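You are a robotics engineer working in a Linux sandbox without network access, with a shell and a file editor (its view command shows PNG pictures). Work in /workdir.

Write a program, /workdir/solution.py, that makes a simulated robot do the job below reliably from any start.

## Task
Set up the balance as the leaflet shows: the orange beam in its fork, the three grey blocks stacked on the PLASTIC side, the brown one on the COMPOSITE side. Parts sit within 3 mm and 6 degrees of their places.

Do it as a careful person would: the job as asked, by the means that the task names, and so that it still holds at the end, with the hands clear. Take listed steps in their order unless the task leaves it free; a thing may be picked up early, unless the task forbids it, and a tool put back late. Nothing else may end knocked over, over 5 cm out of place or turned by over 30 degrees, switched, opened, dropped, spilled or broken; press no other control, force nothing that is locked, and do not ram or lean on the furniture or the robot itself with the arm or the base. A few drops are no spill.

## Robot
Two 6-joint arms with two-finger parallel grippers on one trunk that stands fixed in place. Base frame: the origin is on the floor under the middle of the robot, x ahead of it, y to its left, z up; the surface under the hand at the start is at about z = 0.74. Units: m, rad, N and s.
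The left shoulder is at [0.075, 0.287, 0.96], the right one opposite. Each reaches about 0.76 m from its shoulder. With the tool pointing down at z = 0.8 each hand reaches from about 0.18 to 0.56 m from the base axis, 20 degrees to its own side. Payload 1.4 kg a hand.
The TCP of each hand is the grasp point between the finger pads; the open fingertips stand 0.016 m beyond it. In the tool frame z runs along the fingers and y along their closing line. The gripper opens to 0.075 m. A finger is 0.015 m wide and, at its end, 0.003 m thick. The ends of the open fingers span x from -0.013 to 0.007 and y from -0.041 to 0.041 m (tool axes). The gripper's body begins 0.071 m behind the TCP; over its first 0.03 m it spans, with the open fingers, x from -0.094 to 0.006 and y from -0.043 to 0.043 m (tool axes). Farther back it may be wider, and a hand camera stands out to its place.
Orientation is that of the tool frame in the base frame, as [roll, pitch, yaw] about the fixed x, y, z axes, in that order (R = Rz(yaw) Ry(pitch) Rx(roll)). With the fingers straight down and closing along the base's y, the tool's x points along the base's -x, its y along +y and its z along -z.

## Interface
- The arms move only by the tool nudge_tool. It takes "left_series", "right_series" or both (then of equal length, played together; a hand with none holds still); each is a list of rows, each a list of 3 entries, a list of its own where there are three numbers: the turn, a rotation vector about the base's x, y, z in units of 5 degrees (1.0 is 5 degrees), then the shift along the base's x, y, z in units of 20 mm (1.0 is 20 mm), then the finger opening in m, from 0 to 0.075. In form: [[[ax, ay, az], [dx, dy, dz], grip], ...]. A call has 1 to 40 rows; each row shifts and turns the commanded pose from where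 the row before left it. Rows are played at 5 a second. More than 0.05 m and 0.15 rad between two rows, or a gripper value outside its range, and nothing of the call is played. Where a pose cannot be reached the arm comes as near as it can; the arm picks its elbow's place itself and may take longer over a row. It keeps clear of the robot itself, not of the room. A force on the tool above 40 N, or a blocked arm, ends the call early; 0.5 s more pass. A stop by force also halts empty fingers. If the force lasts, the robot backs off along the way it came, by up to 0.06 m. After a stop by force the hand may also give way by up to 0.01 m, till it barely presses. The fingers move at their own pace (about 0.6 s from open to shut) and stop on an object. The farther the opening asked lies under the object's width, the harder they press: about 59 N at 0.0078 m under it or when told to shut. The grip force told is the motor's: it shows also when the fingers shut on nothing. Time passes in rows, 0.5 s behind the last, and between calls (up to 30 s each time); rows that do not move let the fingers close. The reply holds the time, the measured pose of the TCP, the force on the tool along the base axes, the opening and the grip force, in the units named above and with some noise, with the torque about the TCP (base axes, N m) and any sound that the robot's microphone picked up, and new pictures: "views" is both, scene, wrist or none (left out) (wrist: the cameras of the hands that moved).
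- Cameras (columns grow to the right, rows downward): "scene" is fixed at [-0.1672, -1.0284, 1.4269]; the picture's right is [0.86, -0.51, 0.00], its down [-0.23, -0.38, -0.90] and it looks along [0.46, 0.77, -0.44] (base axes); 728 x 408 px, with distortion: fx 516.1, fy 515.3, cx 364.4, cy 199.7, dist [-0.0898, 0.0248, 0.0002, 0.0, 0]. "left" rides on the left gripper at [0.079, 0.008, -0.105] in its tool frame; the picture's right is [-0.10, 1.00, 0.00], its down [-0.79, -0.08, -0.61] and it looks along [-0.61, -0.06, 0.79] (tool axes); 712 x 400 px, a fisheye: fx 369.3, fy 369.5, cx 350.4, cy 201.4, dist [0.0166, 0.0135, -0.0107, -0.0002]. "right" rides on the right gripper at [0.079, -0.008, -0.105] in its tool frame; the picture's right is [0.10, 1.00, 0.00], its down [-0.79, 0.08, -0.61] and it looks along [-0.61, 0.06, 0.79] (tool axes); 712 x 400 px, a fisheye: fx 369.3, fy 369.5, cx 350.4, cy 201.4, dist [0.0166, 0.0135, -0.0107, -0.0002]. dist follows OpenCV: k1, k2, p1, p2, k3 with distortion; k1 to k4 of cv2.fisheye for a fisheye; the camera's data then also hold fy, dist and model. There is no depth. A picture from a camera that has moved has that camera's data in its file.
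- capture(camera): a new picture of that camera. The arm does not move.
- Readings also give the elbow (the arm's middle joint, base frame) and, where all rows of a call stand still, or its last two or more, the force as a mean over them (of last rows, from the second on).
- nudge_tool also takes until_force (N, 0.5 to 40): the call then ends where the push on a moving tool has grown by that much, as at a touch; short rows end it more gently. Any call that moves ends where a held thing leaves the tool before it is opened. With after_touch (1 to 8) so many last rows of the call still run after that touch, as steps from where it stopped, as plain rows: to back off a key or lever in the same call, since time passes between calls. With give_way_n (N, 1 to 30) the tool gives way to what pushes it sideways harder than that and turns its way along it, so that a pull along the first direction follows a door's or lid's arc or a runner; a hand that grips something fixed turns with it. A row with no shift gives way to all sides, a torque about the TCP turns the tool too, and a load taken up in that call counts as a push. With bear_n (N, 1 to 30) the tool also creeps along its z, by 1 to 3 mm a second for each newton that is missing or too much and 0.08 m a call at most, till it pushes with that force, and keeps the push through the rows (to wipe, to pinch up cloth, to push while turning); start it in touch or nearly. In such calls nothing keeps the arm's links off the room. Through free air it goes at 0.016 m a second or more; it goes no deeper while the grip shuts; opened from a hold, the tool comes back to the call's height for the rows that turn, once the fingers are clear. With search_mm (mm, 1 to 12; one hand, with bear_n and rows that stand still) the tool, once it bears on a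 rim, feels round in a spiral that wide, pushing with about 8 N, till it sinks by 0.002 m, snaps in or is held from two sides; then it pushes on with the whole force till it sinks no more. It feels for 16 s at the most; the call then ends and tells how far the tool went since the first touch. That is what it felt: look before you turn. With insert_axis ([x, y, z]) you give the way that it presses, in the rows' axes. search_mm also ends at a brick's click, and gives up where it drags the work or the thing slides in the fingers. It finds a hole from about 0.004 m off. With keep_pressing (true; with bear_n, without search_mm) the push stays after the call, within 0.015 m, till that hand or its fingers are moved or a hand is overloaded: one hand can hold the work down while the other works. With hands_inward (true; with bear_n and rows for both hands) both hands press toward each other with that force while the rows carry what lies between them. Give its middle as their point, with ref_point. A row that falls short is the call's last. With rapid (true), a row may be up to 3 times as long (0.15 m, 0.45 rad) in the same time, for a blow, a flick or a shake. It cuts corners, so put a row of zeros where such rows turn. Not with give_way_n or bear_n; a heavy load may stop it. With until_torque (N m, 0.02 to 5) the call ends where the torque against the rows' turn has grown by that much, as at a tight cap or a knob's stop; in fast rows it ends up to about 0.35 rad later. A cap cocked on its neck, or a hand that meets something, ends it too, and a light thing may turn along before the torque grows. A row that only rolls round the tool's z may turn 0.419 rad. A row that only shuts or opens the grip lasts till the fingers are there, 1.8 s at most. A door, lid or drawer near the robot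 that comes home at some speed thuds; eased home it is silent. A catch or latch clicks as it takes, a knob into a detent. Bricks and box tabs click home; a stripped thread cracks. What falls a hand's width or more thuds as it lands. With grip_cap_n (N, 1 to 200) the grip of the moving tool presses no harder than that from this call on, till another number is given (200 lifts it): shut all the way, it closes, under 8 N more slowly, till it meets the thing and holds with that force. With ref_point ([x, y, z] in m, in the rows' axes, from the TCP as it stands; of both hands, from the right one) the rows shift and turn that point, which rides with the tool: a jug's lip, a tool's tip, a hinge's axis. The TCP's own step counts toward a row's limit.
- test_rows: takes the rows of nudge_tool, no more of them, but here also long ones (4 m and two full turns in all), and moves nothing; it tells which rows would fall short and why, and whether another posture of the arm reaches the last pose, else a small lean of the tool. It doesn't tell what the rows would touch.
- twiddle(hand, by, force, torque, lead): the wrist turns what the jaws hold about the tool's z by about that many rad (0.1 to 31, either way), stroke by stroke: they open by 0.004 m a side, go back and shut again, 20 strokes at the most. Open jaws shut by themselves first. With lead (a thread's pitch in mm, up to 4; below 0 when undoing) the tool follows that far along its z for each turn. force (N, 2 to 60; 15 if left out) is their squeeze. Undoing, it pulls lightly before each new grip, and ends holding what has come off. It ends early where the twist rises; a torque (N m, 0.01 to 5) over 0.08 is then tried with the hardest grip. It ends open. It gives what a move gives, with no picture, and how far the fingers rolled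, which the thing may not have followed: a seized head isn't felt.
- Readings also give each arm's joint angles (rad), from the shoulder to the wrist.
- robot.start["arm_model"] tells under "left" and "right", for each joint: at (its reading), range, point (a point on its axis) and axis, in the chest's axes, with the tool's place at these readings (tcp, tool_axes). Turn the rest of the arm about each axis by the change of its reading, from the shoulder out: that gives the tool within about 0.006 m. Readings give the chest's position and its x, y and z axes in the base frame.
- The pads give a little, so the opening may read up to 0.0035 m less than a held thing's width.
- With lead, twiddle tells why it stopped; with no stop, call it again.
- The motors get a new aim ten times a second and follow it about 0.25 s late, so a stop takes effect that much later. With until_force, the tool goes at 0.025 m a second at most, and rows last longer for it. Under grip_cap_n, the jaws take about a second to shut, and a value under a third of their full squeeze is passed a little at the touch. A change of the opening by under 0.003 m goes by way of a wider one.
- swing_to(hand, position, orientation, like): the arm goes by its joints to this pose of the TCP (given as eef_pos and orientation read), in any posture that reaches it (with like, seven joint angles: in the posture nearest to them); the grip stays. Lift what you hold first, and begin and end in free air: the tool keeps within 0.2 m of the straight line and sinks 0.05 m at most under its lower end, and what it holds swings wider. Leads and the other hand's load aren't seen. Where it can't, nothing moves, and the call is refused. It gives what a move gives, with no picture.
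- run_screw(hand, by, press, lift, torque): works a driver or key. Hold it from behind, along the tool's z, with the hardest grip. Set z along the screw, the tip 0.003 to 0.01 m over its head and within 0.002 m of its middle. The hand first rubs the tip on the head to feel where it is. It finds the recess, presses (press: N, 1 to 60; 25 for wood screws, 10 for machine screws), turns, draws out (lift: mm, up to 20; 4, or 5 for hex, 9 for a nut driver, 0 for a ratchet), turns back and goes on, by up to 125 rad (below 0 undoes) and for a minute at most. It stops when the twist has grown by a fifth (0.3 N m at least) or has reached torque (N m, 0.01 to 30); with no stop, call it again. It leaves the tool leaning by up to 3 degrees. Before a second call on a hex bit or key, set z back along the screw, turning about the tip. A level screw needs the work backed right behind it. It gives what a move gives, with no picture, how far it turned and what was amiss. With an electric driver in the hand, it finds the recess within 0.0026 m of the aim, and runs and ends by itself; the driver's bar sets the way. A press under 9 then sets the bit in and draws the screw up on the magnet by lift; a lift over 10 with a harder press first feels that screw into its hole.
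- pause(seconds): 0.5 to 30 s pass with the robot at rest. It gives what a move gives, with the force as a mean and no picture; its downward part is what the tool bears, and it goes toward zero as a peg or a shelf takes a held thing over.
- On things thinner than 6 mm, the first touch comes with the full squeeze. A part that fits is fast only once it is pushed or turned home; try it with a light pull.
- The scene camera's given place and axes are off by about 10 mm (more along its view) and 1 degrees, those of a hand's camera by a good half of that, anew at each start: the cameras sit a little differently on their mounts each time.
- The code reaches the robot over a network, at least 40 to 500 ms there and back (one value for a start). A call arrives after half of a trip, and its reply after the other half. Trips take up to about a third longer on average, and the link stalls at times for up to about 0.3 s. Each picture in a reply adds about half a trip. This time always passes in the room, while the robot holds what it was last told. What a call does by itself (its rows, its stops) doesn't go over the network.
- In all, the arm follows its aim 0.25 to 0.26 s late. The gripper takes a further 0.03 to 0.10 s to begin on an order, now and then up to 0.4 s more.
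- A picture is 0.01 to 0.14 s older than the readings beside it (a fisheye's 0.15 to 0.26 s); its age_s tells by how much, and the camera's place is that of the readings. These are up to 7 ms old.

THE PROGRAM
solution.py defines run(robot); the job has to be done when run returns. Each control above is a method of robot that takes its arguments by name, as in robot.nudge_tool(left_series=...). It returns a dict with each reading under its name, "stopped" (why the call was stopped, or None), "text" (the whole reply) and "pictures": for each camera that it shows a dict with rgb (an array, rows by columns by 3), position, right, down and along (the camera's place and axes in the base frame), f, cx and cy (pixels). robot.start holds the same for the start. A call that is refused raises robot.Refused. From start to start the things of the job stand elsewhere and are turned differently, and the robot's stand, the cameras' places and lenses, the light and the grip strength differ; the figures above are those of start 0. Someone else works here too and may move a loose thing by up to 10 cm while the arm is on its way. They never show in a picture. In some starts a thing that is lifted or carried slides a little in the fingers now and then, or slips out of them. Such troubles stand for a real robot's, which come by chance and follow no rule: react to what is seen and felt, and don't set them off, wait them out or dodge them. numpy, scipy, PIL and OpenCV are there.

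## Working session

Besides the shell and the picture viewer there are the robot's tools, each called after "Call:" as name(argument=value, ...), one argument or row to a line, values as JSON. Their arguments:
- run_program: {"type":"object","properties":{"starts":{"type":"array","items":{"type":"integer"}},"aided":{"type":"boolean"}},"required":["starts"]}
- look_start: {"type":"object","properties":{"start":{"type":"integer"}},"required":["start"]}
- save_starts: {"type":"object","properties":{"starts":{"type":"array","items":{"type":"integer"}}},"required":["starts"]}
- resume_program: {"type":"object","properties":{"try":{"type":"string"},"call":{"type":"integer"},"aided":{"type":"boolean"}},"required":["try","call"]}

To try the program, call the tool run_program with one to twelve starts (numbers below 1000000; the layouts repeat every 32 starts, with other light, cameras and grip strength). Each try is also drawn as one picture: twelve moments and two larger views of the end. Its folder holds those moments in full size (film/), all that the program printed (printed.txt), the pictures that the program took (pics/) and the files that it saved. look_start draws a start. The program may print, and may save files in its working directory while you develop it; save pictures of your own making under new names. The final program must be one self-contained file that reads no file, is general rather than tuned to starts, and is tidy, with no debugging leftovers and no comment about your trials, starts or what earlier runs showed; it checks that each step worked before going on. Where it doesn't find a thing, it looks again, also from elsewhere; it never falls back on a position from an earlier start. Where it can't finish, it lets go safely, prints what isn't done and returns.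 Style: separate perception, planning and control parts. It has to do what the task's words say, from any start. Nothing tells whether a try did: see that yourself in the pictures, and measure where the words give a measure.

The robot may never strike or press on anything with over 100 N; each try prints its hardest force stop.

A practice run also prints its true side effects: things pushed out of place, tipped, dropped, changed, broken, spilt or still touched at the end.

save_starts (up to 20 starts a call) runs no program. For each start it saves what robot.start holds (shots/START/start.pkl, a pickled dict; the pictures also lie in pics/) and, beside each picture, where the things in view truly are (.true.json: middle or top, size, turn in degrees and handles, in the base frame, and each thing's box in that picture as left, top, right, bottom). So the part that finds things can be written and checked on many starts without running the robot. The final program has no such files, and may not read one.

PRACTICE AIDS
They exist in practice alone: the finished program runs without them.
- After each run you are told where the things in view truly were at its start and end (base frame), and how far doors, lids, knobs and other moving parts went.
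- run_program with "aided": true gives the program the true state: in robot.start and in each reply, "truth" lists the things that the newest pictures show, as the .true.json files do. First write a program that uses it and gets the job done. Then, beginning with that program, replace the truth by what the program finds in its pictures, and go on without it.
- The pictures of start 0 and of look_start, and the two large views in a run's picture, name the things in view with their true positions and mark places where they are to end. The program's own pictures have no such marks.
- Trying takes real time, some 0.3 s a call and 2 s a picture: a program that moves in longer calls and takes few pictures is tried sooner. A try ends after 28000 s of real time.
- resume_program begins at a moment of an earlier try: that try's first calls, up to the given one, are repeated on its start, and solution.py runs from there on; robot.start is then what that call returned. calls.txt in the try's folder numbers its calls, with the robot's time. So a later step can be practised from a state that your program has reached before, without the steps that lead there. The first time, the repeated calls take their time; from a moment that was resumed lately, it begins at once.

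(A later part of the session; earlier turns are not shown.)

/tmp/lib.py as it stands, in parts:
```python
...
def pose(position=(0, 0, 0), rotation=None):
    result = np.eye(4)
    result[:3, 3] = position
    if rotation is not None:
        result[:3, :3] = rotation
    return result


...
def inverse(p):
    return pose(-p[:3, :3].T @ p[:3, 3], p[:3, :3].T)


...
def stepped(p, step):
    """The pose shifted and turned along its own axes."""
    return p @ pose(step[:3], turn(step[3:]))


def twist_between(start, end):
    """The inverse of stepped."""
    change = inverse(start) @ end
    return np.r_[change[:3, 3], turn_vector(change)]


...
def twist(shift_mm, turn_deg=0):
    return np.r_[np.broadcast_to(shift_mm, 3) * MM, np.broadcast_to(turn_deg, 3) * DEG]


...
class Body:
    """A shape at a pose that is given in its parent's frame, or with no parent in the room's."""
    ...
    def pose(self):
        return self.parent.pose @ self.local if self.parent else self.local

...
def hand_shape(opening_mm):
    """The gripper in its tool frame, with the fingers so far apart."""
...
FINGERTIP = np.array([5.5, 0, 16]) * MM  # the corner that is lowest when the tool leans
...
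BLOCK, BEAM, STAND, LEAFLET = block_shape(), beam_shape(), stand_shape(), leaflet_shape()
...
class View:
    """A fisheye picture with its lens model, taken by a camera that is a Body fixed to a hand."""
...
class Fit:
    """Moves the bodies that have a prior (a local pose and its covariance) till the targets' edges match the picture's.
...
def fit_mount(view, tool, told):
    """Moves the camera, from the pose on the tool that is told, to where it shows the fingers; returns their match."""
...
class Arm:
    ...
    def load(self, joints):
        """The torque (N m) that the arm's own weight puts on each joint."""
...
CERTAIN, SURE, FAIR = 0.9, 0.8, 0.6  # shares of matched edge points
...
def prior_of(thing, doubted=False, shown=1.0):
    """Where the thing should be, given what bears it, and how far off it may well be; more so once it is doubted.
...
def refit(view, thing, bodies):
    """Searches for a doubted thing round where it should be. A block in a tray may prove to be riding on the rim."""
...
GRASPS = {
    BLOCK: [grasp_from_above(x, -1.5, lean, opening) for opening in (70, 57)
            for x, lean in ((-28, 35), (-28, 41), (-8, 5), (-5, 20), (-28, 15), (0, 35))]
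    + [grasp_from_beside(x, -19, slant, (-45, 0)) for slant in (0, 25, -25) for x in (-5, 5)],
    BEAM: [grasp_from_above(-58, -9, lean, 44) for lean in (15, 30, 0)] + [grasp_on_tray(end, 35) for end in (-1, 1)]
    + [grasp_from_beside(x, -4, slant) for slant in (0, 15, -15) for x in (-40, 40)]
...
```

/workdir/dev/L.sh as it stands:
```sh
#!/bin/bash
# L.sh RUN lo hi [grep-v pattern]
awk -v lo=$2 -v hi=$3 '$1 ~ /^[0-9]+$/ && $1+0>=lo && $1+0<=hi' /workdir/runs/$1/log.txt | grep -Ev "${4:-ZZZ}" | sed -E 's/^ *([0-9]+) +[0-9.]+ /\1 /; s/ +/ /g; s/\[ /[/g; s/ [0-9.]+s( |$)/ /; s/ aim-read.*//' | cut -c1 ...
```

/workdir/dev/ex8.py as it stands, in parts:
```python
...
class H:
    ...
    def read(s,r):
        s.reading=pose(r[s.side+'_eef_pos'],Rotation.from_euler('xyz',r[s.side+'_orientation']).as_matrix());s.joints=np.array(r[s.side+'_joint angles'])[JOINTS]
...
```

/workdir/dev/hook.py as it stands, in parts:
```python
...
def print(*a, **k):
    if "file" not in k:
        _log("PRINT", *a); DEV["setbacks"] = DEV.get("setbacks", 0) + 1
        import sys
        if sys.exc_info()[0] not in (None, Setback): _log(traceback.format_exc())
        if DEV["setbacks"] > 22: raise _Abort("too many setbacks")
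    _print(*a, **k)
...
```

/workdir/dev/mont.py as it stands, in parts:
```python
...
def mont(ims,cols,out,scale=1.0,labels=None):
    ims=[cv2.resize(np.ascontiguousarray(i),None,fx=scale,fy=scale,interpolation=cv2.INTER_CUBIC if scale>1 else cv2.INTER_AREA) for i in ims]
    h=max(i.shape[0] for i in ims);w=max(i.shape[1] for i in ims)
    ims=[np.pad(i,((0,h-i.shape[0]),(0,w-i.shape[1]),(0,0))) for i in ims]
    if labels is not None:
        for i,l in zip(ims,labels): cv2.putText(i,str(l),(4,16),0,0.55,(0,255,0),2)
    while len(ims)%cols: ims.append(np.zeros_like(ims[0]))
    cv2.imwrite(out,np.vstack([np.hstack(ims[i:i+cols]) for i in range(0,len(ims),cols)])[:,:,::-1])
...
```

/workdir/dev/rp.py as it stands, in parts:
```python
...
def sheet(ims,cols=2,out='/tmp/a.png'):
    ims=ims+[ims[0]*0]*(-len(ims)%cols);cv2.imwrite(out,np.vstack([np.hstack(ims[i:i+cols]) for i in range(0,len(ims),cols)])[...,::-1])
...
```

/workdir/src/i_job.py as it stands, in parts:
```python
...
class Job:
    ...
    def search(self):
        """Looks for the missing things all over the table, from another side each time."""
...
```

View /tmp/sheet.png

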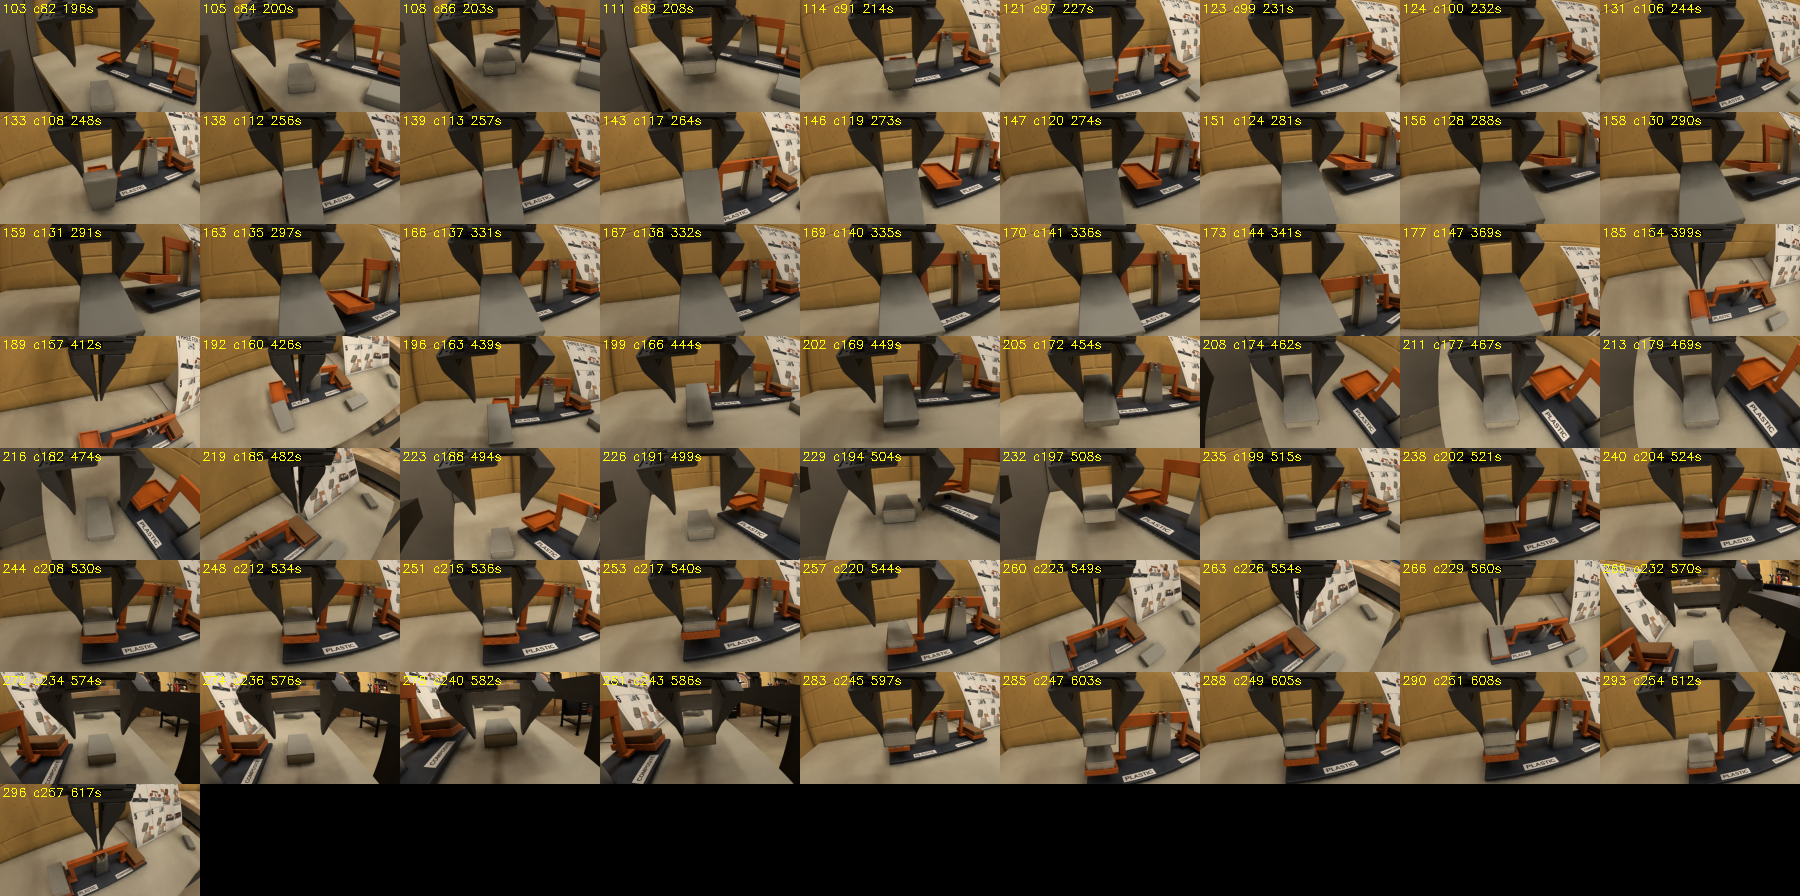

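```bash
cd /workdir/runs/042_start253 && python - <<'E'
import cv2,numpy as np
ims=[cv2.imread(f'pics/{n}_left.png')[::-1,::-1][:,150:600] for n in (108,111,114,121,123,131)]
cv2.imwrite('/tmp/sheet.png',np.vstack([np.hstack(ims[:3]),np.hstack(ims[3:])]))
E
sed -n '86,108p' calls.txt | tr '\n' ';'; cat /workdir/src/c_camera.py; sed -n '80,200p' /workdir/dev/hook.py; ls /workdir/dev
```

```text
86 203.3 s capture;87 205.4 s nudge_tool;88 207.7 s nudge_tool;89 207.9 s capture;90 214.2 s nudge_tool;91 214.3 s capture;92 218.8 s nudge_tool;93 220.8 s nudge_tool;94 222.1 s nudge_tool;95 225.0 s nudge_tool;96 226.9 s nudge_tool;97 227.1 s capture;98 231.1 s nudge_tool;99 231.2 s capture;100 232.0 s capture;101 236.0 s nudge_tool;102 237.7 s nudge_tool;103 239.0 s nudge_tool;104 241.9 s nudge_tool;105 243.9 s nudge_tool;106 244.1 s capture;107 247.9 s nudge_tool;108 248.1 s capture;

# ======================================================================================================================
# Perception: fitting the known shapes to the edges in a hand camera's picture
# ======================================================================================================================

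NEUTRAL = 160  # the level to which the table's colour is brought in all three channels


class View:
    """A fisheye picture with its lens model, taken by a camera that is a Body fixed to a hand."""

    def __init__(self, picture, camera):
        self.camera = camera
        self.focal = np.array([picture["f"], picture["fy"]])
        self.centre = np.array([picture["cx"], picture["cy"]])
        self.lens = np.array(picture["dist"])
        self.rgb = cv2.GaussianBlur(picture["rgb"].astype(np.float32), (0, 0), 0.7)
        self.size = np.array(self.rgb.shape[1::-1])
        sample = self.rgb[::4, ::4].reshape(-1, 3) + 1
        bright = sample[sample[:, 1] >= 0.6 * np.percentile(sample[:, 1], 90)]
        blueness = bright[:, 2] / bright[:, 0]
        self.rgb *= NEUTRAL / np.median(bright[blueness >= np.percentile(blueness, 60)], 0)
        spots = np.random.default_rng(0).uniform(0, self.size, (500, 2))
        grain = self.rises(spots, np.tile((1.0, 0.0), (500, 1)), np.full(500, "plain"), 2)[1]
        self.faintest = max(0.7, 3.5 * np.percentile(grain, 35))

    def project(self, points):
        """The pixels of points in the camera's frame."""
        radius = np.hypot(points[..., 0], points[..., 1]) + 1e-12
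        angle = np.arctan2(radius, points[..., 2])
        square = np.minimum(angle ** 2, 2.0)
        bent = angle * (1 + square * np.polyval(self.lens[::-1], square))
        return points[..., :2] * (bent / radius)[..., None] * self.focal + self.centre

    def frame_of(self, body):
        return inverse(self.camera.pose) @ body.pose

    def contains(self, pixels, border=4):
        return ((pixels > border) & (pixels < self.size - 1 - border)).all(-1)

    def colours(self, pixels):
        pixels = pixels.astype(np.float32)
        return cv2.remap(self.rgb, pixels[..., 0], pixels[..., 1], cv2.INTER_LINEAR, borderMode=cv2.BORDER_REPLICATE)

    def rises(self, pixels, normals, looks, reach):
        """Offsets (px) along each outward normal, how much the picture there is like such an edge, and its contrast."""
        offsets = np.arange(-reach - 1, reach + 1.01, 0.5)
        line = pixels[:, None] + offsets[None, :, None] * normals[:, None]
        profile = np.mean([self.colours(line + k * normals[:, None, ::-1] * (-1, 1)) for k in (-3, -1.5, 0, 1.5, 3)], 0)
        red, green, blue = np.moveaxis(profile, 2, 0)
        channels = np.array([profile.mean(2), red - blue, (red - green) / (red + green + 20)])
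        shade, warmth, orange = (channels[..., 3:] - channels[..., :-3]) / 1.5
        rise = np.hypot(shade, 1.5 * warmth)
        by_look = {"orange": rise * (orange < -0.008), "dark": shade, "white": -shade, "page": warmth - shade}
        rise = np.select([looks[:, None] == look for look in by_look], list(by_look.values()), rise)
        return (offsets[3:] + offsets[:-3]) / 2, rise, shade / (channels[0, :, 3:] + channels[0, :, :-3] + 1)

    def edges(self, pixels, normals, looks, reach):
        """The offsets (px) of the strongest edges along each normal, and how much each counts."""
        offsets, rise, contrast = self.rises(pixels, normals, looks, reach)
        middle = rise[:, 1:-1]
        peaks = middle * ((middle > rise[:, :-2]) & (middle >= rise[:, 2:]) & (middle > self.faintest))
        best = np.argsort(-peaks, 1)[:, :2 + reach // 5]
        before, top, after = (np.take_along_axis(rise, best + k, 1) for k in range(3))
        bend = np.minimum(before - 2 * top + after, -1e-6)
        found = offsets[best + 1] + 0.25 * np.clip((before - after) / bend, -1, 1)
        found += np.take_along_axis(contrast, best + 1, 1)  # a blurred edge shows shifted toward its dark side
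        return found, np.sqrt(np.clip(np.take_along_axis(peaks, best, 1) / 8, 0, 1))

    def unhidden(self, body, points, bodies):
        """Which of these points on the body lie in the picture with nothing before them."""
        shown = self.contains(self.project(apply(self.frame_of(body), points)))
        for other in bodies:
            if other is not body and shown.any():
                margin = 1.0 * MM if self.camera.parent in other.lineage else -0.2 * MM
                shown[shown] = ~other.shape.hides(inverse(self.frame_of(other))[:3, 3],
                                                  apply(inverse(other.pose) @ body.pose, points[shown]), margin)
        return shown


def visible_edges(view, body, bodies):
    """The body's edge points that the picture should show: their numbers, places, pixels, outward directions, and how
    vague (m) each is; a rounded edge between two faces may show anywhere on its rounding."""
    shape, at = body.shape, view.frame_of(body)
    eye = inverse(at)[:3, 3]
    sight = unit(eye - shape.points)
    facing = np.array([(sight * shape.face_a).sum(1), (sight * shape.face_b).sum(1)])
    outline = facing.min(0) < 0
    crease = (facing.min(0) > 0.12) & (shape.look == "plain")
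    index = np.flatnonzero((shape.look != "") & (facing.max(0) > 0) & (outline | crease)
                           & (np.abs((sight * shape.along).sum(1)) < 0.97))
    index = index[view.unhidden(body, shape.points[index], bodies)]
    index = index[~shape.hides(eye, shape.points[index], -0.1 * MM)]
    points = shape.points[index]
    outward = unit(np.cross(shape.along[index], sight[index]))
    diagonal = (shape.face_a + shape.face_b)[index]
    outward *= np.sign((outward * diagonal).sum(1))[:, None]
    against_itself = shape.hides(eye, eye + 3 * (points + 1.0 * MM * outward - eye), 0, look="orange")
    points = points + shape.rounding[index, None] * (np.where(outline[index, None], outward, unit(diagonal)) - diagonal)
    index, points, outward = index[~against_itself], points[~against_itself], outward[~against_itself]
    vagueness = 0.15 * MM + 0.4 * shape.rounding[index] * crease[index]
    pixels = view.project(apply(at, points))
    tangent = unit(view.project(apply(at, points + 0.1 * MM * shape.along[index])) - pixels)
    normal = tangent[:, ::-1] * (-1, 1)
    normal *= np.sign((normal * (view.project(apply(at, points + 0.1 * MM * outward)) - pixels)).sum(1))[:, None]
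    return index, points, pixels, normal, vagueness


class Fit:
    """Moves the bodies that have a prior (a local pose and its covariance) till the targets' edges match the picture's.

    With `guesses`, it first tries that many random draws from the priors and goes on from the best.
    seen: how many edge points of each target are in view; match: the share of them that lie on an edge of the picture.
    """

    SEARCH, REFINE = (24, (6, 6, 4, 4, 2.5, 2.5, 1.5, 1.5, 1, 1)), (4, (1.5, 1, 0.7, 0.7))  # reach and tolerances (px)

    def __init__(self, view, targets, bodies, priors, guesses=0):
        self.view, self.targets, self.bodies, self.priors = view, targets, bodies, priors
        self.slots = {body: slice(6 * k, 6 * k + 6) for k, body in enumerate(priors)}
        self.stiffness = block_diag(*[np.linalg.inv(covariance) for _, covariance in priors.values()])
        if guesses:
            self._round(*self.SEARCH, guesses)
        for _ in range(2):
            self._round(*self.REFINE, 0)
        self.poses = {body: body.local for body in priors}

    def _linearised(self, body, reach):
        """For each edge point: its shift (px) by each free pose, how vague it is (px), and the edges found near it."""
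        view = self.view
        index, points, pixels, normals, vagueness = visible_edges(view, body, self.bodies)
        placed = apply(view.frame_of(body), points)
        pull = np.stack([((view.project(placed + 1e-5 * axis) - pixels) * normals).sum(1) / 1e-5
                         for axis in np.eye(3)], 1)
        slopes = np.zeros((len(points), len(self.stiffness)))
        for node, slot in self.slots.items():
            frame = view.frame_of(node)
            own = pull @ frame[:3, :3]
            sign = (node in body.lineage) - (node in view.camera.lineage)
            slopes[:, slot] = sign * np.c_[own, np.cross(apply(inverse(frame), placed), own)]
        no_edges = np.zeros((2, 0, 2 + reach // 5))
        edges = view.edges(pixels, normals, body.shape.look[index], reach) if len(points) else no_edges
        return slopes, vagueness * np.linalg.norm(pull, axis=1), *edges

    def _round(self, reach, tolerances, guesses):
        parts = [self._linearised(body, reach) for body in self.targets]
        slopes, vagueness, found, weights = (np.concatenate(column) for column in zip(*parts))
        squares = np.einsum("ni,nj->nij", slopes, slopes).reshape(len(slopes), self.stiffness.size)
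        strayed = np.concatenate([twist_between(mean, body.local) for body, (mean, _) in self.priors.items()])
        draws = np.random.default_rng(0).multivariate_normal(-strayed, np.linalg.inv(self.stiffness), guesses)
        steps = np.vstack([0 * strayed, draws])
        finest = np.where(np.arange(len(steps)) % 2, 9, 2)[:, None]
        for tolerance in tolerances:
            scale = np.hypot(np.minimum(tolerance, finest), vagueness)
            miss = np.float32(found - (steps @ slopes.T)[..., None])
            near = np.float32(weights) * np.exp(np.float32(-0.5 / scale ** 2)[..., None] * miss ** 2)
            trust = 1 / (near.sum(2) + 0.3) / scale ** 2
            hessian = self.stiffness + ((trust * near.sum(2)) @ squares).reshape(-1, *self.stiffness.shape)
            gradient = (trust * (near * miss).sum(2)) @ slopes - (steps + strayed) @ self.stiffness
            steps = steps + np.linalg.solve(hessian, gradient[..., None])[..., 0]
        strains = np.einsum("ki,ij,kj->k", steps + strayed, self.stiffness, steps + strayed)
        merits = np.sqrt(near.max(2)).sum(1) - strains
        best = merits.argmax()
        for body, slot in self.slots.items():
            body.local = stepped(body.local, steps[best, slot])
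        self.covariance = {body: np.linalg.inv(hessian[best])[slot, slot] for body, slot in self.slots.items()}
        hits = ((weights > 0) & (np.abs(miss[best]) < 0.8 + 2 * vagueness[:, None])).any(1)
        self.seen = {body: len(part[0]) for body, part in zip(self.targets, parts)}
        self.match = {body: part.sum() / max(len(part), 1)
                      for body, part in zip(self.targets, np.split(hits, np.cumsum(list(self.seen.values()))))}
        self.merit = hits.sum() - 0.4 * len(hits)


def set_poses(poses):
    for body, local in poses.items():
        body.local = local


def fit_mount(view, tool, told):
    """Moves the camera, from the pose on the tool that is told, to where it shows the fingers; returns their match."""
    camera, play, fits = view.camera, spread((3.5, 3.5, 6), 0.35), []
    for shift in itertools.product((0, -9, 9), (0, -9, 9), (0, -14, 14)):
        camera.local = stepped(told, twist(shift))
        Fit(view, [tool], [tool], {camera: (camera.local, play)}, 100)
        fits.append(Fit(view, [tool], [tool], {camera: (told, play)}))
    fit = max(fits, key=lambda fit: fit.merit)
    set_poses(fit.poses)
    return fit.match[tool]
    return r
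_trace(Job, "review", lambda s, r, *a, **k: f"{len(s.placed)} placed {_misfits(s)}")
_trace(Job, "align", lambda s, r, hand, body, goal, *a, **k: f"{r} {_md(twist_between(goal(), body.pose))}")
_trace(Hand, "move", lambda s, r, body, goals, *a, **k: f"      {_md(twist_between(goals[-1], body.pose))} aim-read {(s.aim - s.reading)[:3, 3] * 1e3}")
for _n in ("shut", "let_go"): _trace(Hand, _n, lambda s, r, *a: f"{s.width * 1e3:.1f}")
_trace(Planner, "choose_pick", lambda s, r, *a, **k: r and f"{r.hand.side} {r.thing.name} at {r.thing.pose[:3, 3] * 1e3} grasp {[g is r.grasp for g in GRASPS[r.thing.shape]].index(True)} turned {np.degrees(yaw_of(r.turned)):.0f}")
_trace(Planner, "waiting_place", lambda s, r, *a, **k: None if r is None else f"{r[:3, 3] * 1e3} {np.degrees(yaw_of(r)):.0f}")
_trace(Planner, "route", lambda s, r, *a, **k: r and f"{r[0][0][:3, 3] * 1e3} {r[1][0][:3, 3] * 1e3} {r[1][-1][:3, 3] * 1e3} -> {a[1][:3, 3] * 1e3}")
_init = Job.__init__
def _init_logged(s, robot): _init(s, robot); DEV["job"] = s
Job.__init__ = _init_logged
_run = run
def run(robot):
    try: _run(_Robot(robot))
    except (Exception, _Abort):
        _log(traceback.format_exc()); _print(traceback.format_exc()[-400:])
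    job = DEV["job"]
    _log("END", len(job.placed), _misfits(job))
    _print("calls", DEV["n"], "time", DEV["t"], "placed", len(job.placed))
    pickle.dump(dict(obs=DEV["obs"], calls=DEV["calls"], start={k: v for k, v in robot.start.items()}), open("dev.pkl", "wb"))
D.sh
L.sh
S.sh
ba.py
ba2.py
bg.py
bias.py
c1.pkl
c1.py
c10.py
c11.py
c12.py
c13.py
c14.py
c15.py
c2.py
c3.py
c4.py
c5.py
c6.py
c7.py
c8.py
c9.pkl
c9.py
crop.py
d1.py
d2.py
d3.py
d4.py
dbg.py
drift.py
drop.py
ed.py
ev.py
ex1.py
ex2.py
ex3.py
ex4.py
ex5.py
ex6.py
ex7.py
ex8.py
ex9.py
ex_common.py
f1.py
fin.py
fing.pkl
fit0.py
hook.py
k1.py
kin.py
lf.py
lf2.py
lf3.py
lf4.py
lf5.py
lfm.py
mnt.py
mnt2.py
mnt3.py
mont.py
mounts.py
neat.py
p1.py
p2.py
p3.py
p4.py
p5.py
p6.py
p7.py
plot.py
q1.py
q10.py
q2.py
q3.py
q4.py
q5.py
q6.py
q7.py
q8.py
q9.py
r2.py
r3.py
redo.py
reinsp.py
rel.py
rel_test.py
rel_test2.py
rim.py
rp.py
rt.py
rt2.py
s1.py
s2.py
s3.py
s4.py
slips.py
st.py
t1.py
t2.py
tilt.py
tr.py
tru.py
v.py
z.py
```

View /tmp/sheet.png

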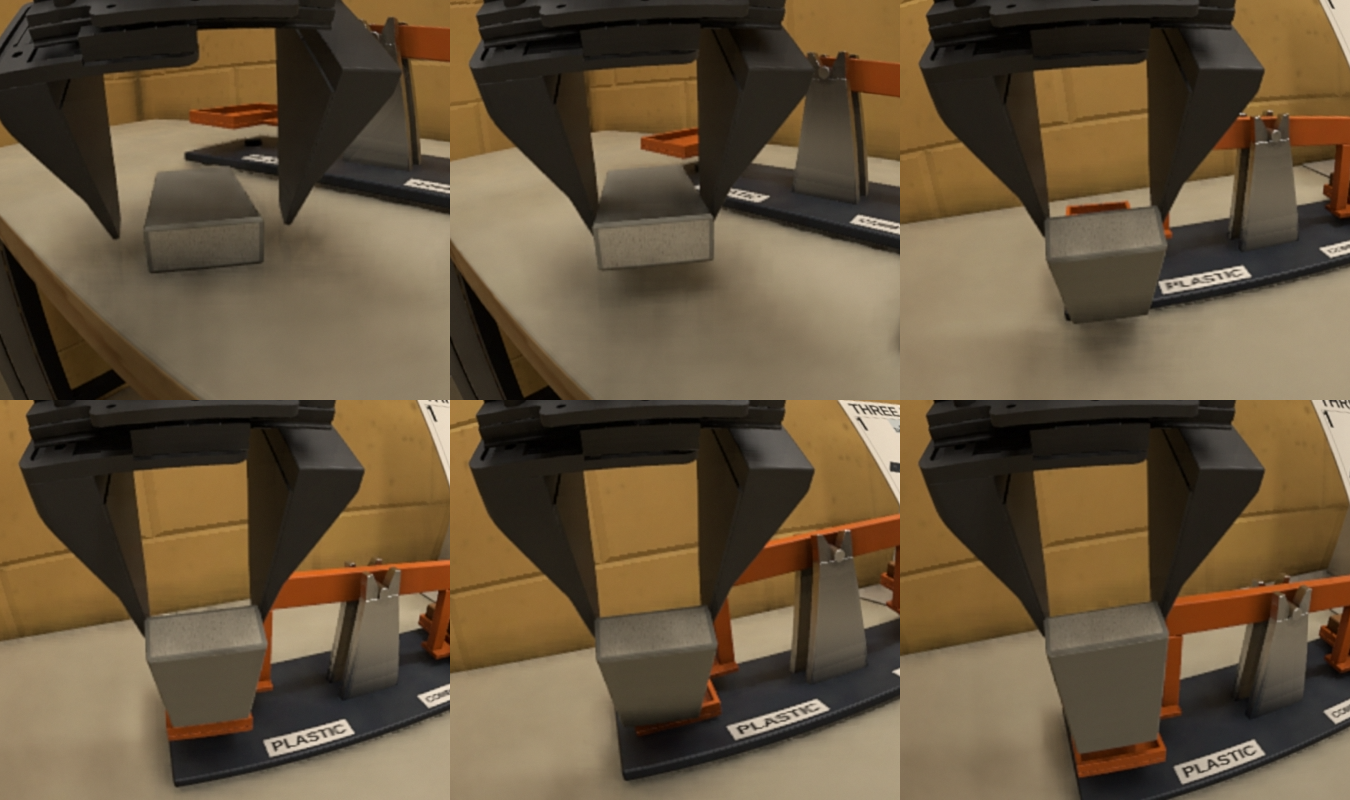

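```bash
cd /workdir && export OMP_NUM_THREADS=1 && cat src/a_geometry.py | sed -n '1,135p'; cat runs/042_start253/pics/114_left.json; cat dev/slips.py | head -30
```

```text
"""Sets up the balance: the beam in its fork, the brown block on the COMPOSITE tray, three grey ones on the other."""
import collections
import contextlib
import functools
import itertools

import cv2
import numpy as np
from scipy.linalg import block_diag
from scipy.spatial.transform import Rotation

# ======================================================================================================================
# Geometry. Poses are 4 x 4 matrices in metres; shapes are written down in millimetres.
# ======================================================================================================================

MM = 1e-3
DEG = np.pi / 180
UPRIGHT = (0, 0)


def turn(vector):
    return cv2.Rodrigues(np.asarray(vector, float))[0]


def turn_vector(matrix):
    return Rotation.from_matrix(matrix[:3, :3]).as_rotvec()


def pose(position=(0, 0, 0), rotation=None):
    result = np.eye(4)
    result[:3, 3] = position
    if rotation is not None:
        result[:3, :3] = rotation
    return result


def raised(p, height):
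    return shifted(p, (0, 0, height))


def flat_pose(x, y, z, yaw):
    return pose((x, y, z), turn((0, 0, yaw)))


def inverse(p):
    return pose(-p[:3, :3].T @ p[:3, 3], p[:3, :3].T)


def apply(p, points):
    """The points (rows) moved by one pose, or by each of many."""
    return points @ np.swapaxes(p[..., :3, :3], -1, -2) + p[..., None, :3, 3]


def shifted(p, offset):
    return pose(p[:3, 3] + offset, p[:3, :3])


def stepped(p, step):
    """The pose shifted and turned along its own axes."""
    return p @ pose(step[:3], turn(step[3:]))


def twist_between(start, end):
    """The inverse of stepped."""
    change = inverse(start) @ end
    return np.r_[change[:3, 3], turn_vector(change)]


def blend(start, end, share):
    return stepped(start, share * twist_between(start, end))


def yaw_of(p):
    return np.arctan2(p[1, 0], p[0, 0])


def distance(a, b):
    return np.linalg.norm(a[:3, 3] - b[:3, 3])


def within(body, goal, tolerance):
    return (np.abs(twist_between(goal, body.pose)) < tolerance).all()


def unit(vectors):
    return vectors / (np.linalg.norm(vectors, axis=-1, keepdims=True) + 1e-12)


def wrapped(angles):
    return (angles + np.pi) % (2 * np.pi) - np.pi


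def tool_pose(position, heading=0.0, lean=0.0):
    """The fingers point down, then lean toward the heading; the camera trails behind them."""
    return pose(position, turn((0, 0, heading)) @ turn((0, -lean, 0)) @ np.diag([-1.0, 1.0, -1.0]))


def carried_over(covariance, frame):
    """A pose's covariance as it is for another frame that rides along with it."""
    slopes = np.array([twist_between(frame, stepped(np.eye(4), 1e-5 * step) @ frame) for step in np.eye(6)]).T / 1e-5
    return slopes @ covariance @ slopes.T


def twist(shift_mm, turn_deg=0):
    return np.r_[np.broadcast_to(shift_mm, 3) * MM, np.broadcast_to(turn_deg, 3) * DEG]


def spread(shift_mm, turn_deg):
    """The covariance of a pose, from its standard deviations along and about its own axes."""
    return np.diag(twist(shift_mm, turn_deg) ** 2)


class Solid:
    """A convex solid between two polygons. `look` tells how its edges show in a picture, None if they are not used."""

    def __init__(self, lower, upper, look, rounding=0.0):
        n = len(lower)
        self.look, self.rounding = look, rounding * MM
        self.corners = np.vstack([lower, upper]) * MM
        faces = [[i, (i + 1) % n, (i + 1) % n + n, i + n] for i in range(n)] + [list(range(n)), list(range(n, 2 * n))]
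        normals, offsets = [], []
        for face in faces:
            ring = self.corners[face]
            normal = unit(np.cross(ring, np.roll(ring, 1, 0)).sum(0))
            normal *= np.sign(normal @ (ring.mean(0) - self.corners.mean(0)))
            normals.append(normal)
            offsets.append(normal @ ring.mean(0))
        self.normals, self.offsets = np.array(normals), np.array(offsets)
        self.edges = [edge for i in range(n) for j in [(i + 1) % n]
                      for edge in ((i, j, i, n), (i + n, j + n, i, n + 1), (j, j + n, i, j))]

    def gap(self, points):
        """How far the points lie outside (below zero: inside)."""
        return (points @ self.normals.T - self.offsets).max(1)

{"position": [0.2375, 0.2664, 0.8842], "right": [0.06, 0.988, 0.1427], "down": [0.2501, -0.1533, 0.956], "along": [0.9663, -0.0216, -0.2563], "f": 369.3, "cx": 350.4, "cy": 201.4, "fy": 369.5, "dist": [0.0166, 0.0135, -0.0107, -0.0002], "model": "fisheye", "age_s": 0.247}import pickle,glob,re,numpy as np
for f in sorted(glob.glob('/workdir/runs/*/dev.pkl')):
    log=open(f.replace('dev.pkl','log.txt')).read()
    if 'left the tool' not in log: continue
    inj='INJECTED' in log
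    d=pickle.load(open(f,'rb'))
    for n,k,r in d['calls']:
        if not (r.get('stopped') and 'left the tool' in r['stopped']): continue
        side='left' if 'left_series' in k else 'right'
        prev=[o for o in d['obs'] if o['n']<n][-1]; hi=0 if side=='left' else 1
        th=[t for t in prev['after']['things'] if t[2]==hi]
        if not th: print(f,n,'no load'); continue
        name,local=th[0][:2]; H=prev['after']['hands'][hi]
        st=[t for t in prev['after']['things'] if t[0]=='stand'][0][1][:3,3]
        tst=[t for o in d['obs'] for t in o['truth'] or [] if 'stand' in t['name']][0]['centre']
        p0=(H['tool']@local)[:3,3]-np.r_[st[:2],0.74]
        rd=[x for x in d['calls'] if x[0]<n][-1][2][side+'_eef_pos']
        mv=np.array(r[side+'_eef_pos'])-rd
        key={'grey':'plastic','brown':'composite','beam':'beam'}[name]
        known=[np.array(t['centre']) for o in d['obs'] if o['n']<n for t in o['truth'] or [] if key in t['name']]
        res=None
        for o in d['obs']:
            if o['n']>n and res is None:
                for t in o['truth'] or []:
                    if key in t['name'] and min(np.linalg.norm(np.array(t['centre'])-q) for q in known)>0.006: res=t
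        print(f.split('/')[3],n,'INJ' if inj else '',name,re.search(r'row (\d+)',r['stopped']) and re.search(r'row (\d+)',r['stopped']).group(1),'of',len(k[side+'_series']),'from',np.round(p0*1e3),'at',np.round((p0+mv)*1e3),'->',res and np.round((np.array(res['centre'])-np.r_[tst[:2],0.74])*1e3),res and res['tilt'])
```

```bash
cd /workdir && export OMP_NUM_THREADS=1 && cat > dev/sw.py <<'E'
import sys,glob,json,time
src=''.join(open(f).read() for f in sorted(glob.glob('/workdir/src/*.py')))
exec(src)
np.set_printoptions(precision=1,suppress=True,linewidth=200)
def md(t): return np.r_[t[:3]*1e3,np.degrees(t[3:])]
D='/workdir/runs/042_start253/pics/'
def pic(n):
    p=json.load(open(D+f'{n:03d}_left.json')); p['rgb']=cv2.imread(D+f'{n:03d}_left.png')[...,::-1].copy(); return p
told=pose((0.079,0.008,-0.105),Rotation.from_matrix(np.array([[-0.10,1.00,0.00],[-0.79,-0.08,-0.61],[-0.61,-0.06,0.79]]).T).as_matrix())
tool=Body(hand_shape(75),np.eye(4),name='hand'); cam=Body(None,told,tool)
print('mount',fit_mount(View(pic(2),cam),tool,told))
tool.shape=hand_shape(43)
g=GRASPS[BLOCK][0]
b=Body(BLOCK,inverse(g.tool),tool,name='grey')
if __name__=='__main__':
  for n in (111,114,121,123,124,131,133,138,143,146,151):
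    v=View(pic(n),cam); before=b.local
    f=Fit(v,[b],[b,tool],{b:prior_of(b)},100); m0=f.match[b]; m1=None
    if m0<SURE:
        b.local=before; t0=time.time(); f=refit(v,b,[b,tool]); m1=(round(f.match[b],2),round(time.time()-t0,1))
    print(n,round(m0,2),m1,f.seen[b],md(twist_between(g.tool,inverse(b.local))))
    if f.match[b]<FAIR: b.local=before
E
python dev/sw.py
grep -h -o "inhand \[.*\]" runs/0[2-4]*/log.txt | sed 's/inhand \[//; s/\]//' | awk '{a=$5<0?-$5:$5; h[int(a/3)*3]++} END{for(k in h) print k,h[k]}' | sort -n
```

```text
mount 0.9661016949152542
111 0.92 None 112 [ 0.3 -0.   0.4 -0.4 -0.1  0. ]
114 0.43 (np.float64(0.65), 0.0) 96 [ 6.5 -0.4 -2.7  1.7 -2.6  2.7]
121 0.54 (np.float64(0.76), 0.0) 75 [ 9.6  0.7 -5.8  1.1 -7.3  3.1]
123 0.57 (np.float64(0.61), 0.0) 100 [3.6 1.  3.  1.3 0.5 3.3]
124 0.64 (np.float64(0.66), 0.0) 96 [3.4 1.2 3.3 1.2 0.4 2.9]
131 0.3 (np.float64(0.58), 0.0) 115 [ 7.3  1.9  1.  -1.6  7.7  4.6]
133 0.46 (np.float64(0.67), 0.0) 76 [ 6.3  1.1  4.  -0.8 -5.   4.8]
138 0.32 (np.float64(0.7), 0.0) 74 [-2.4  0.   9.1 -1.2 -7.8  4.4]
143 0.46 (np.float64(0.56), 0.0) 73 [ -2.8   0.2   5.7  -1.1 -12.2   4.6]
146 0.51 (np.float64(0.71), 0.0) 73 [-1.8  0.4  7.7 -1.2 -9.6  4.1]
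151 0.38 (np.float64(0.59), 0.0) 75 [-6.7  0.4 15.8  0.2 -9.9  2.4]
0 6853
3 126
6 82
9 27
```

```bash
cd /workdir && export OMP_NUM_THREADS=1 && grep -n "FINGERTIP" src/* && grep -n -B1 -A8 "def on_table" src/* && cat > dev/sw2.py <<'E'
import sys; sys.path.insert(0,'/workdir/dev')
from sw import *
start=b.local
for n in (111,114,121,123,124,131,133,138,143,146,151,156,166):
    v=View(pic(n),cam); out=[]
    for ang in range(-15,150,15):
        b.local=pose(FINGERTIP)@stepped(np.eye(4),twist(0,(0,ang,0)))@pose(-FINGERTIP)@start
        f=Fit(v,[b],[b,tool],{b:prior_of(b,True)},200)
        out.append(f"{ang}:{f.match[b]:.2f}/{f.seen[b]}>{md(twist_between(start,b.local))[4]:.0f}")
    print(n,' '.join(out))
E
python dev/sw2.py
python - <<'E'
import glob,re,collections
h=collections.Counter()
for f in glob.glob('/workdir/runs/0[34]*/log.txt'):
    held=None
    for l in open(f):
        m=re.search(r'take \w+ (\w\w)',l)
        if m: held=m.group(1)
        if 'inhand' in l and held in('br','be'):
            m=re.search(held+r':([\d.]+)/(\d+)',l)
            if m: h[held,int(float(m.group(1))*20)/20]+=1
print(sorted(h.items()))
E
```

```text
src/b_shapes.py:62:FINGERTIP = np.array([5.5, 0, 16]) * MM  # the corner that is lowest when the tool leans
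src/g_plan.py:74:    tool = shifted(leaning, np.array([x, 0, z]) * MM - leaning[:3, :3] @ FINGERTIP)
src/a_geometry.py-179-
src/a_geometry.py:180:    def on_table(self, x, y, yaw, stance=UPRIGHT):
src/a_geometry.py-181-        """The pose at which the shape touches the table in this stance: a roll and a pitch in degrees."""
src/a_geometry.py-182-        leaning = Rotation.from_euler("xy", stance, degrees=True).as_matrix()
src/a_geometry.py-183-        return flat_pose(x, y, TABLE - (self.corners @ leaning[2]).min(), yaw) @ pose(rotation=leaning)
src/a_geometry.py-184-
src/a_geometry.py-185-    def gap(self, points):
src/a_geometry.py-186-        return np.min([solid.gap(points) for solid in self.solids], 0)
src/a_geometry.py-187-
src/a_geometry.py-188-    def clearance(self, other, poses, enough=0.03):
mount 0.9661016949152542
111 -15:0.78/107>-13 0:0.96/103>1 15:0.80/70>12 30:0.83/52>12 45:0.78/131>53 60:0.79/133>53 75:0.47/126>76 90:0.46/110>87 105:0.54/76>112 120:0.46/89>118 135:0.52/79>132
114 -15:0.50/110>-17 0:0.71/95>1 15:0.76/50>22 30:0.48/69>33 45:0.88/139>51 60:0.85/138>53 75:0.68/129>73 90:0.60/124>88 105:0.56/75>114 120:0.60/72>120 135:0.60/70>133
121 -15:0.59/105>-13 0:0.59/113>-10 15:0.69/49>16 30:0.58/48>33 45:1.00/138>53 60:0.79/138>56 75:0.67/128>69 90:0.64/122>87 105:0.58/117>98 120:0.68/73>123 135:0.70/69>145
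123 -15:0.45/121>-14 0:0.53/109>-3 15:0.62/48>21 30:0.68/66>43 45:0.83/139>51 60:0.80/138>54 75:0.56/125>82 90:0.60/121>89 105:0.59/81>104 120:0.60/70>123 135:0.59/70>132
124 -15:0.47/120>-14 0:0.56/110>-3 15:0.65/48>21 30:0.71/66>42 45:0.89/139>51 60:0.80/138>54 75:0.55/124>82 90:0.55/122>88 105:0.59/101>100 120:0.61/71>123 135:0.57/69>137
131 -15:0.65/104>-17 0:0.61/104>-6 15:0.78/49>17 30:0.59/51>32 45:0.57/134>56 60:0.99/137>64 75:0.78/136>76 90:0.74/126>79 105:0.69/102>101 120:0.71/76>113 135:0.66/70>136
133 -15:0.57/104>-16 0:0.81/91>-0 15:0.94/48>15 30:0.60/50>31 45:0.69/137>60 60:0.93/137>63 75:0.84/133>70 90:0.70/124>88 105:0.66/97>101 120:0.53/75>117 135:0.54/70>137
138 -15:0.21/107>-20 0:0.57/72>7 15:0.52/52>24 30:0.49/51>28 45:0.23/142>46 60:0.54/128>69 75:0.52/124>83 90:0.53/122>95 105:0.99/73>116 120:0.99/73>116 135:0.62/71>138
143 -15:0.33/113>-13 0:0.46/110>-5 15:0.67/52>19 30:0.48/50>29 45:0.30/141>54 60:0.43/118>70 75:0.52/123>87 90:0.82/73>116 105:0.96/74>117 120:0.96/74>117 135:0.95/74>118
146 -15:0.42/104>-9 0:0.70/73>9 15:0.65/52>22 30:0.48/50>29 45:0.27/142>51 60:0.50/127>83 75:0.50/121>78 90:0.84/73>116 105:0.96/75>117 120:0.95/76>116 135:0.84/75>120
151 -15:0.35/113>-15 0:0.53/78>7 15:0.60/70>9 30:0.41/91>37 45:0.21/139>55 60:0.29/136>66 75:0.44/120>92 90:0.43/99>105 105:0.52/75>123 120:0.58/71>129 135:0.59/71>140
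156 -15:0.39/114>-14 0:0.65/84>6 15:0.65/71>9 30:0.65/68>33 45:0.26/133>49 60:0.27/131>61 75:0.24/133>73 90:0.21/112>88 105:0.19/94>102 120:0.21/76>119 135:0.57/77>146
166 -15:0.44/118>-11 0:0.47/99>-1 15:0.44/93>5 30:0.43/94>37 45:0.42/101>38 60:0.25/134>66 75:0.26/129>77 90:0.29/112>89 105:0.19/94>102 120:0.21/84>118 135:0.57/79>150
[(('be', 0.75), 1), (('be', 0.8), 6), (('be', 0.85), 9), (('be', 0.9), 26), (('be', 0.95), 198), (('be', 1.0), 140), (('br', 0.8), 11), (('br', 0.85), 25), (('br', 0.9), 122), (('br', 0.95), 228), (('br', 1.0), 44)]
```

```bash
cd /workdir && dev/L.sh 040_start231 32 58 "move|route"; grep -l "does not show" runs/0[2-4]*/printed.txt | while read f; do echo $f $(grep "does not show" $f | awk '{print $9}' | tr '\n' ' '); done; cat dev/mont.py
```

```text
32 look l [-0.7 -0.5 -0.2 0.3 -0.1 -0.1] st:0.99/283 gr:1.00/31 be:1.00/216 
32 review 0 placed 
32 fetch the beam in its fork
32 choose_pick left beam at [381.2 349. 812. ] grasp 0 turned 180 
35 look l [0.7 0.1 -0.7 -0.1 0.1 0. ] st:0.88/524 be:1.00/252 
37 look l [0.5 -0.5 0.1 0.1 -0. -0. ] st:0.78/476 gr:1.00/34 be:1.00/273 
37 align True [-1. -2.3 0.1 -0.2 0. 0. ] 
39 look l [-1.4 0.1 0.8 0. -0. -0. ] st:0.86/314 be:0.99/292 
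39 align True [-1.9 1.1 -0.8 -0.3 0.2 0. ] 
39 take left beam 
40 shut 9.7 
42 look l [0.6 0.5 -0. -0.1 0.2 0. ] st:1.00/68 be?:0.59/199 
43 look l [-0. 0. -0.1 -0. -0. 0. ] st:1.00/68 be?:0.59/199 
43 PRINT Setback: the left camera does not show the beam where it should be.
43 recover
46 look l [0.7 0.2 -0. 0.2 -0.1 0. ] st:1.00/81 gr:1.00/49 be?:0.49/207 
46 deliver left the beam in its fork
48 look l [3.1 0.8 0.5 0.1 0.7 -0.2] st:0.84/351 gr:0.95/186 br:0.98/186 be?:0.22/205 
49 look l [-0.1 0.4 0. 0.1 0. 0. ] st:0.87/349 gr:0.95/186 br:0.98/186 be?:0.22/202 
49 PRINT Setback: the left camera does not show the beam where it should be.
49 recover
50 deliver left the beam in its fork
51 REPLY stopped in row 9 (left hand): the held thing left the tool; the commanded pose is now the measured one ['stopped in row 9 (left hand): the held thing left the tool; the commanded pose is now the measured one']
51 PRINT Setback: the left arm was stopped (stopped in row 9 (left hand): the held thing left the tool; the commanded pose is now the measured one).
51 recover
54 look l [-4.1 -2.5 1.2 -0.2 -0.2 0.4] st:0.93/529 gr:0.99/186 br:0.98/186 
54 review 0 placed 
54 search
57 look l [2.8 0.4 -0.2 -0. -0.3 -0.2] st:0.87/589 gr:0.93/86 br:1.00/160 gr:1.00/186 beASKEW:1.00/290 
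57 fetch the beam in its fork
57 choose_pick left beam at [500.6 212.3 819.3] grasp 0 turned 0 
runs/020_start43/printed.txt beam
runs/020_start53/printed.txt brown
runs/020_start59/printed.txt beam
runs/020_start60/printed.txt beam
runs/021_start32/printed.txt brown
runs/021_start34/printed.txt brown
runs/021_start35/printed.txt beam
runs/021_start37/printed.txt grey
runs/021_start40/printed.txt grey
runs/021_start41/printed.txt beam
runs/021_start61/printed.txt grey
runs/028_start69/printed.txt beam
runs/029_start210/printed.txt grey
runs/040_start231/printed.txt beam beam
runs/042_start253/printed.txt grey grey beam
import sys,pickle,cv2,numpy as np
def mont(ims,cols,out,scale=1.0,labels=None):
    ims=[cv2.resize(np.ascontiguousarray(i),None,fx=scale,fy=scale,interpolation=cv2.INTER_CUBIC if scale>1 else cv2.INTER_AREA) for i in ims]
    h=max(i.shape[0] for i in ims);w=max(i.shape[1] for i in ims)
    ims=[np.pad(i,((0,h-i.shape[0]),(0,w-i.shape[1]),(0,0))) for i in ims]
    if labels is not None:
        for i,l in zip(ims,labels): cv2.putText(i,str(l),(4,16),0,0.55,(0,255,0),2)
    while len(ims)%cols: ims.append(np.zeros_like(ims[0]))
    cv2.imwrite(out,np.vstack([np.hstack(ims[i:i+cols]) for i in range(0,len(ims),cols)])[:,:,::-1])
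if __name__=='__main__':
    L=pickle.load(open(sys.argv[1],'rb'));ids=eval(sys.argv[2])
    mont([L[i]['pictures'][L[i]['side']]['rgb'][::-1,::-1] for i in ids],int(sys.argv[3]),'/tmp/a.png',float(sys.argv[4]) if len(sys.argv)>4 else 1,ids)
```

```bash
cd /workdir && cat > dev/cp.py <<'E'
import sys,glob,cv2,numpy as np
sys.path.insert(0,'/workdir/dev')
from mont import mont
def pics(run):
    d='/workdir/runs/'+run
    caps=[int(l.split()[0]) for l in open(d+'/calls.txt') if l.split()[3]=='capture']
    ps=sorted((p for p in glob.glob(d+'/pics/*.png') if '/000_' not in p),key=lambda p:int(p.split('/')[-1].split('_')[0]))
    return dict(zip(caps,ps)) if len(caps)==len(ps) else None
if __name__=='__main__':
    P=pics(sys.argv[1]); ns=eval(sys.argv[2])
    mont([cv2.imread(P[n])[::-1,::-1,::-1] for n in ns],int(sys.argv[3]),'/tmp/a.png',float(sys.argv[4]),ns)
E
python dev/cp.py 040_start231 "[39,42,46,48,54,57]" 3 0.7; dev/L.sh 029_start210 0 900 | grep -B4 -A4 "does not show" | cut -c1-200
```

```text
awk: fatal: cannot open file `/workdir/runs/029_start210/log.txt' for reading: No such file or directory
```

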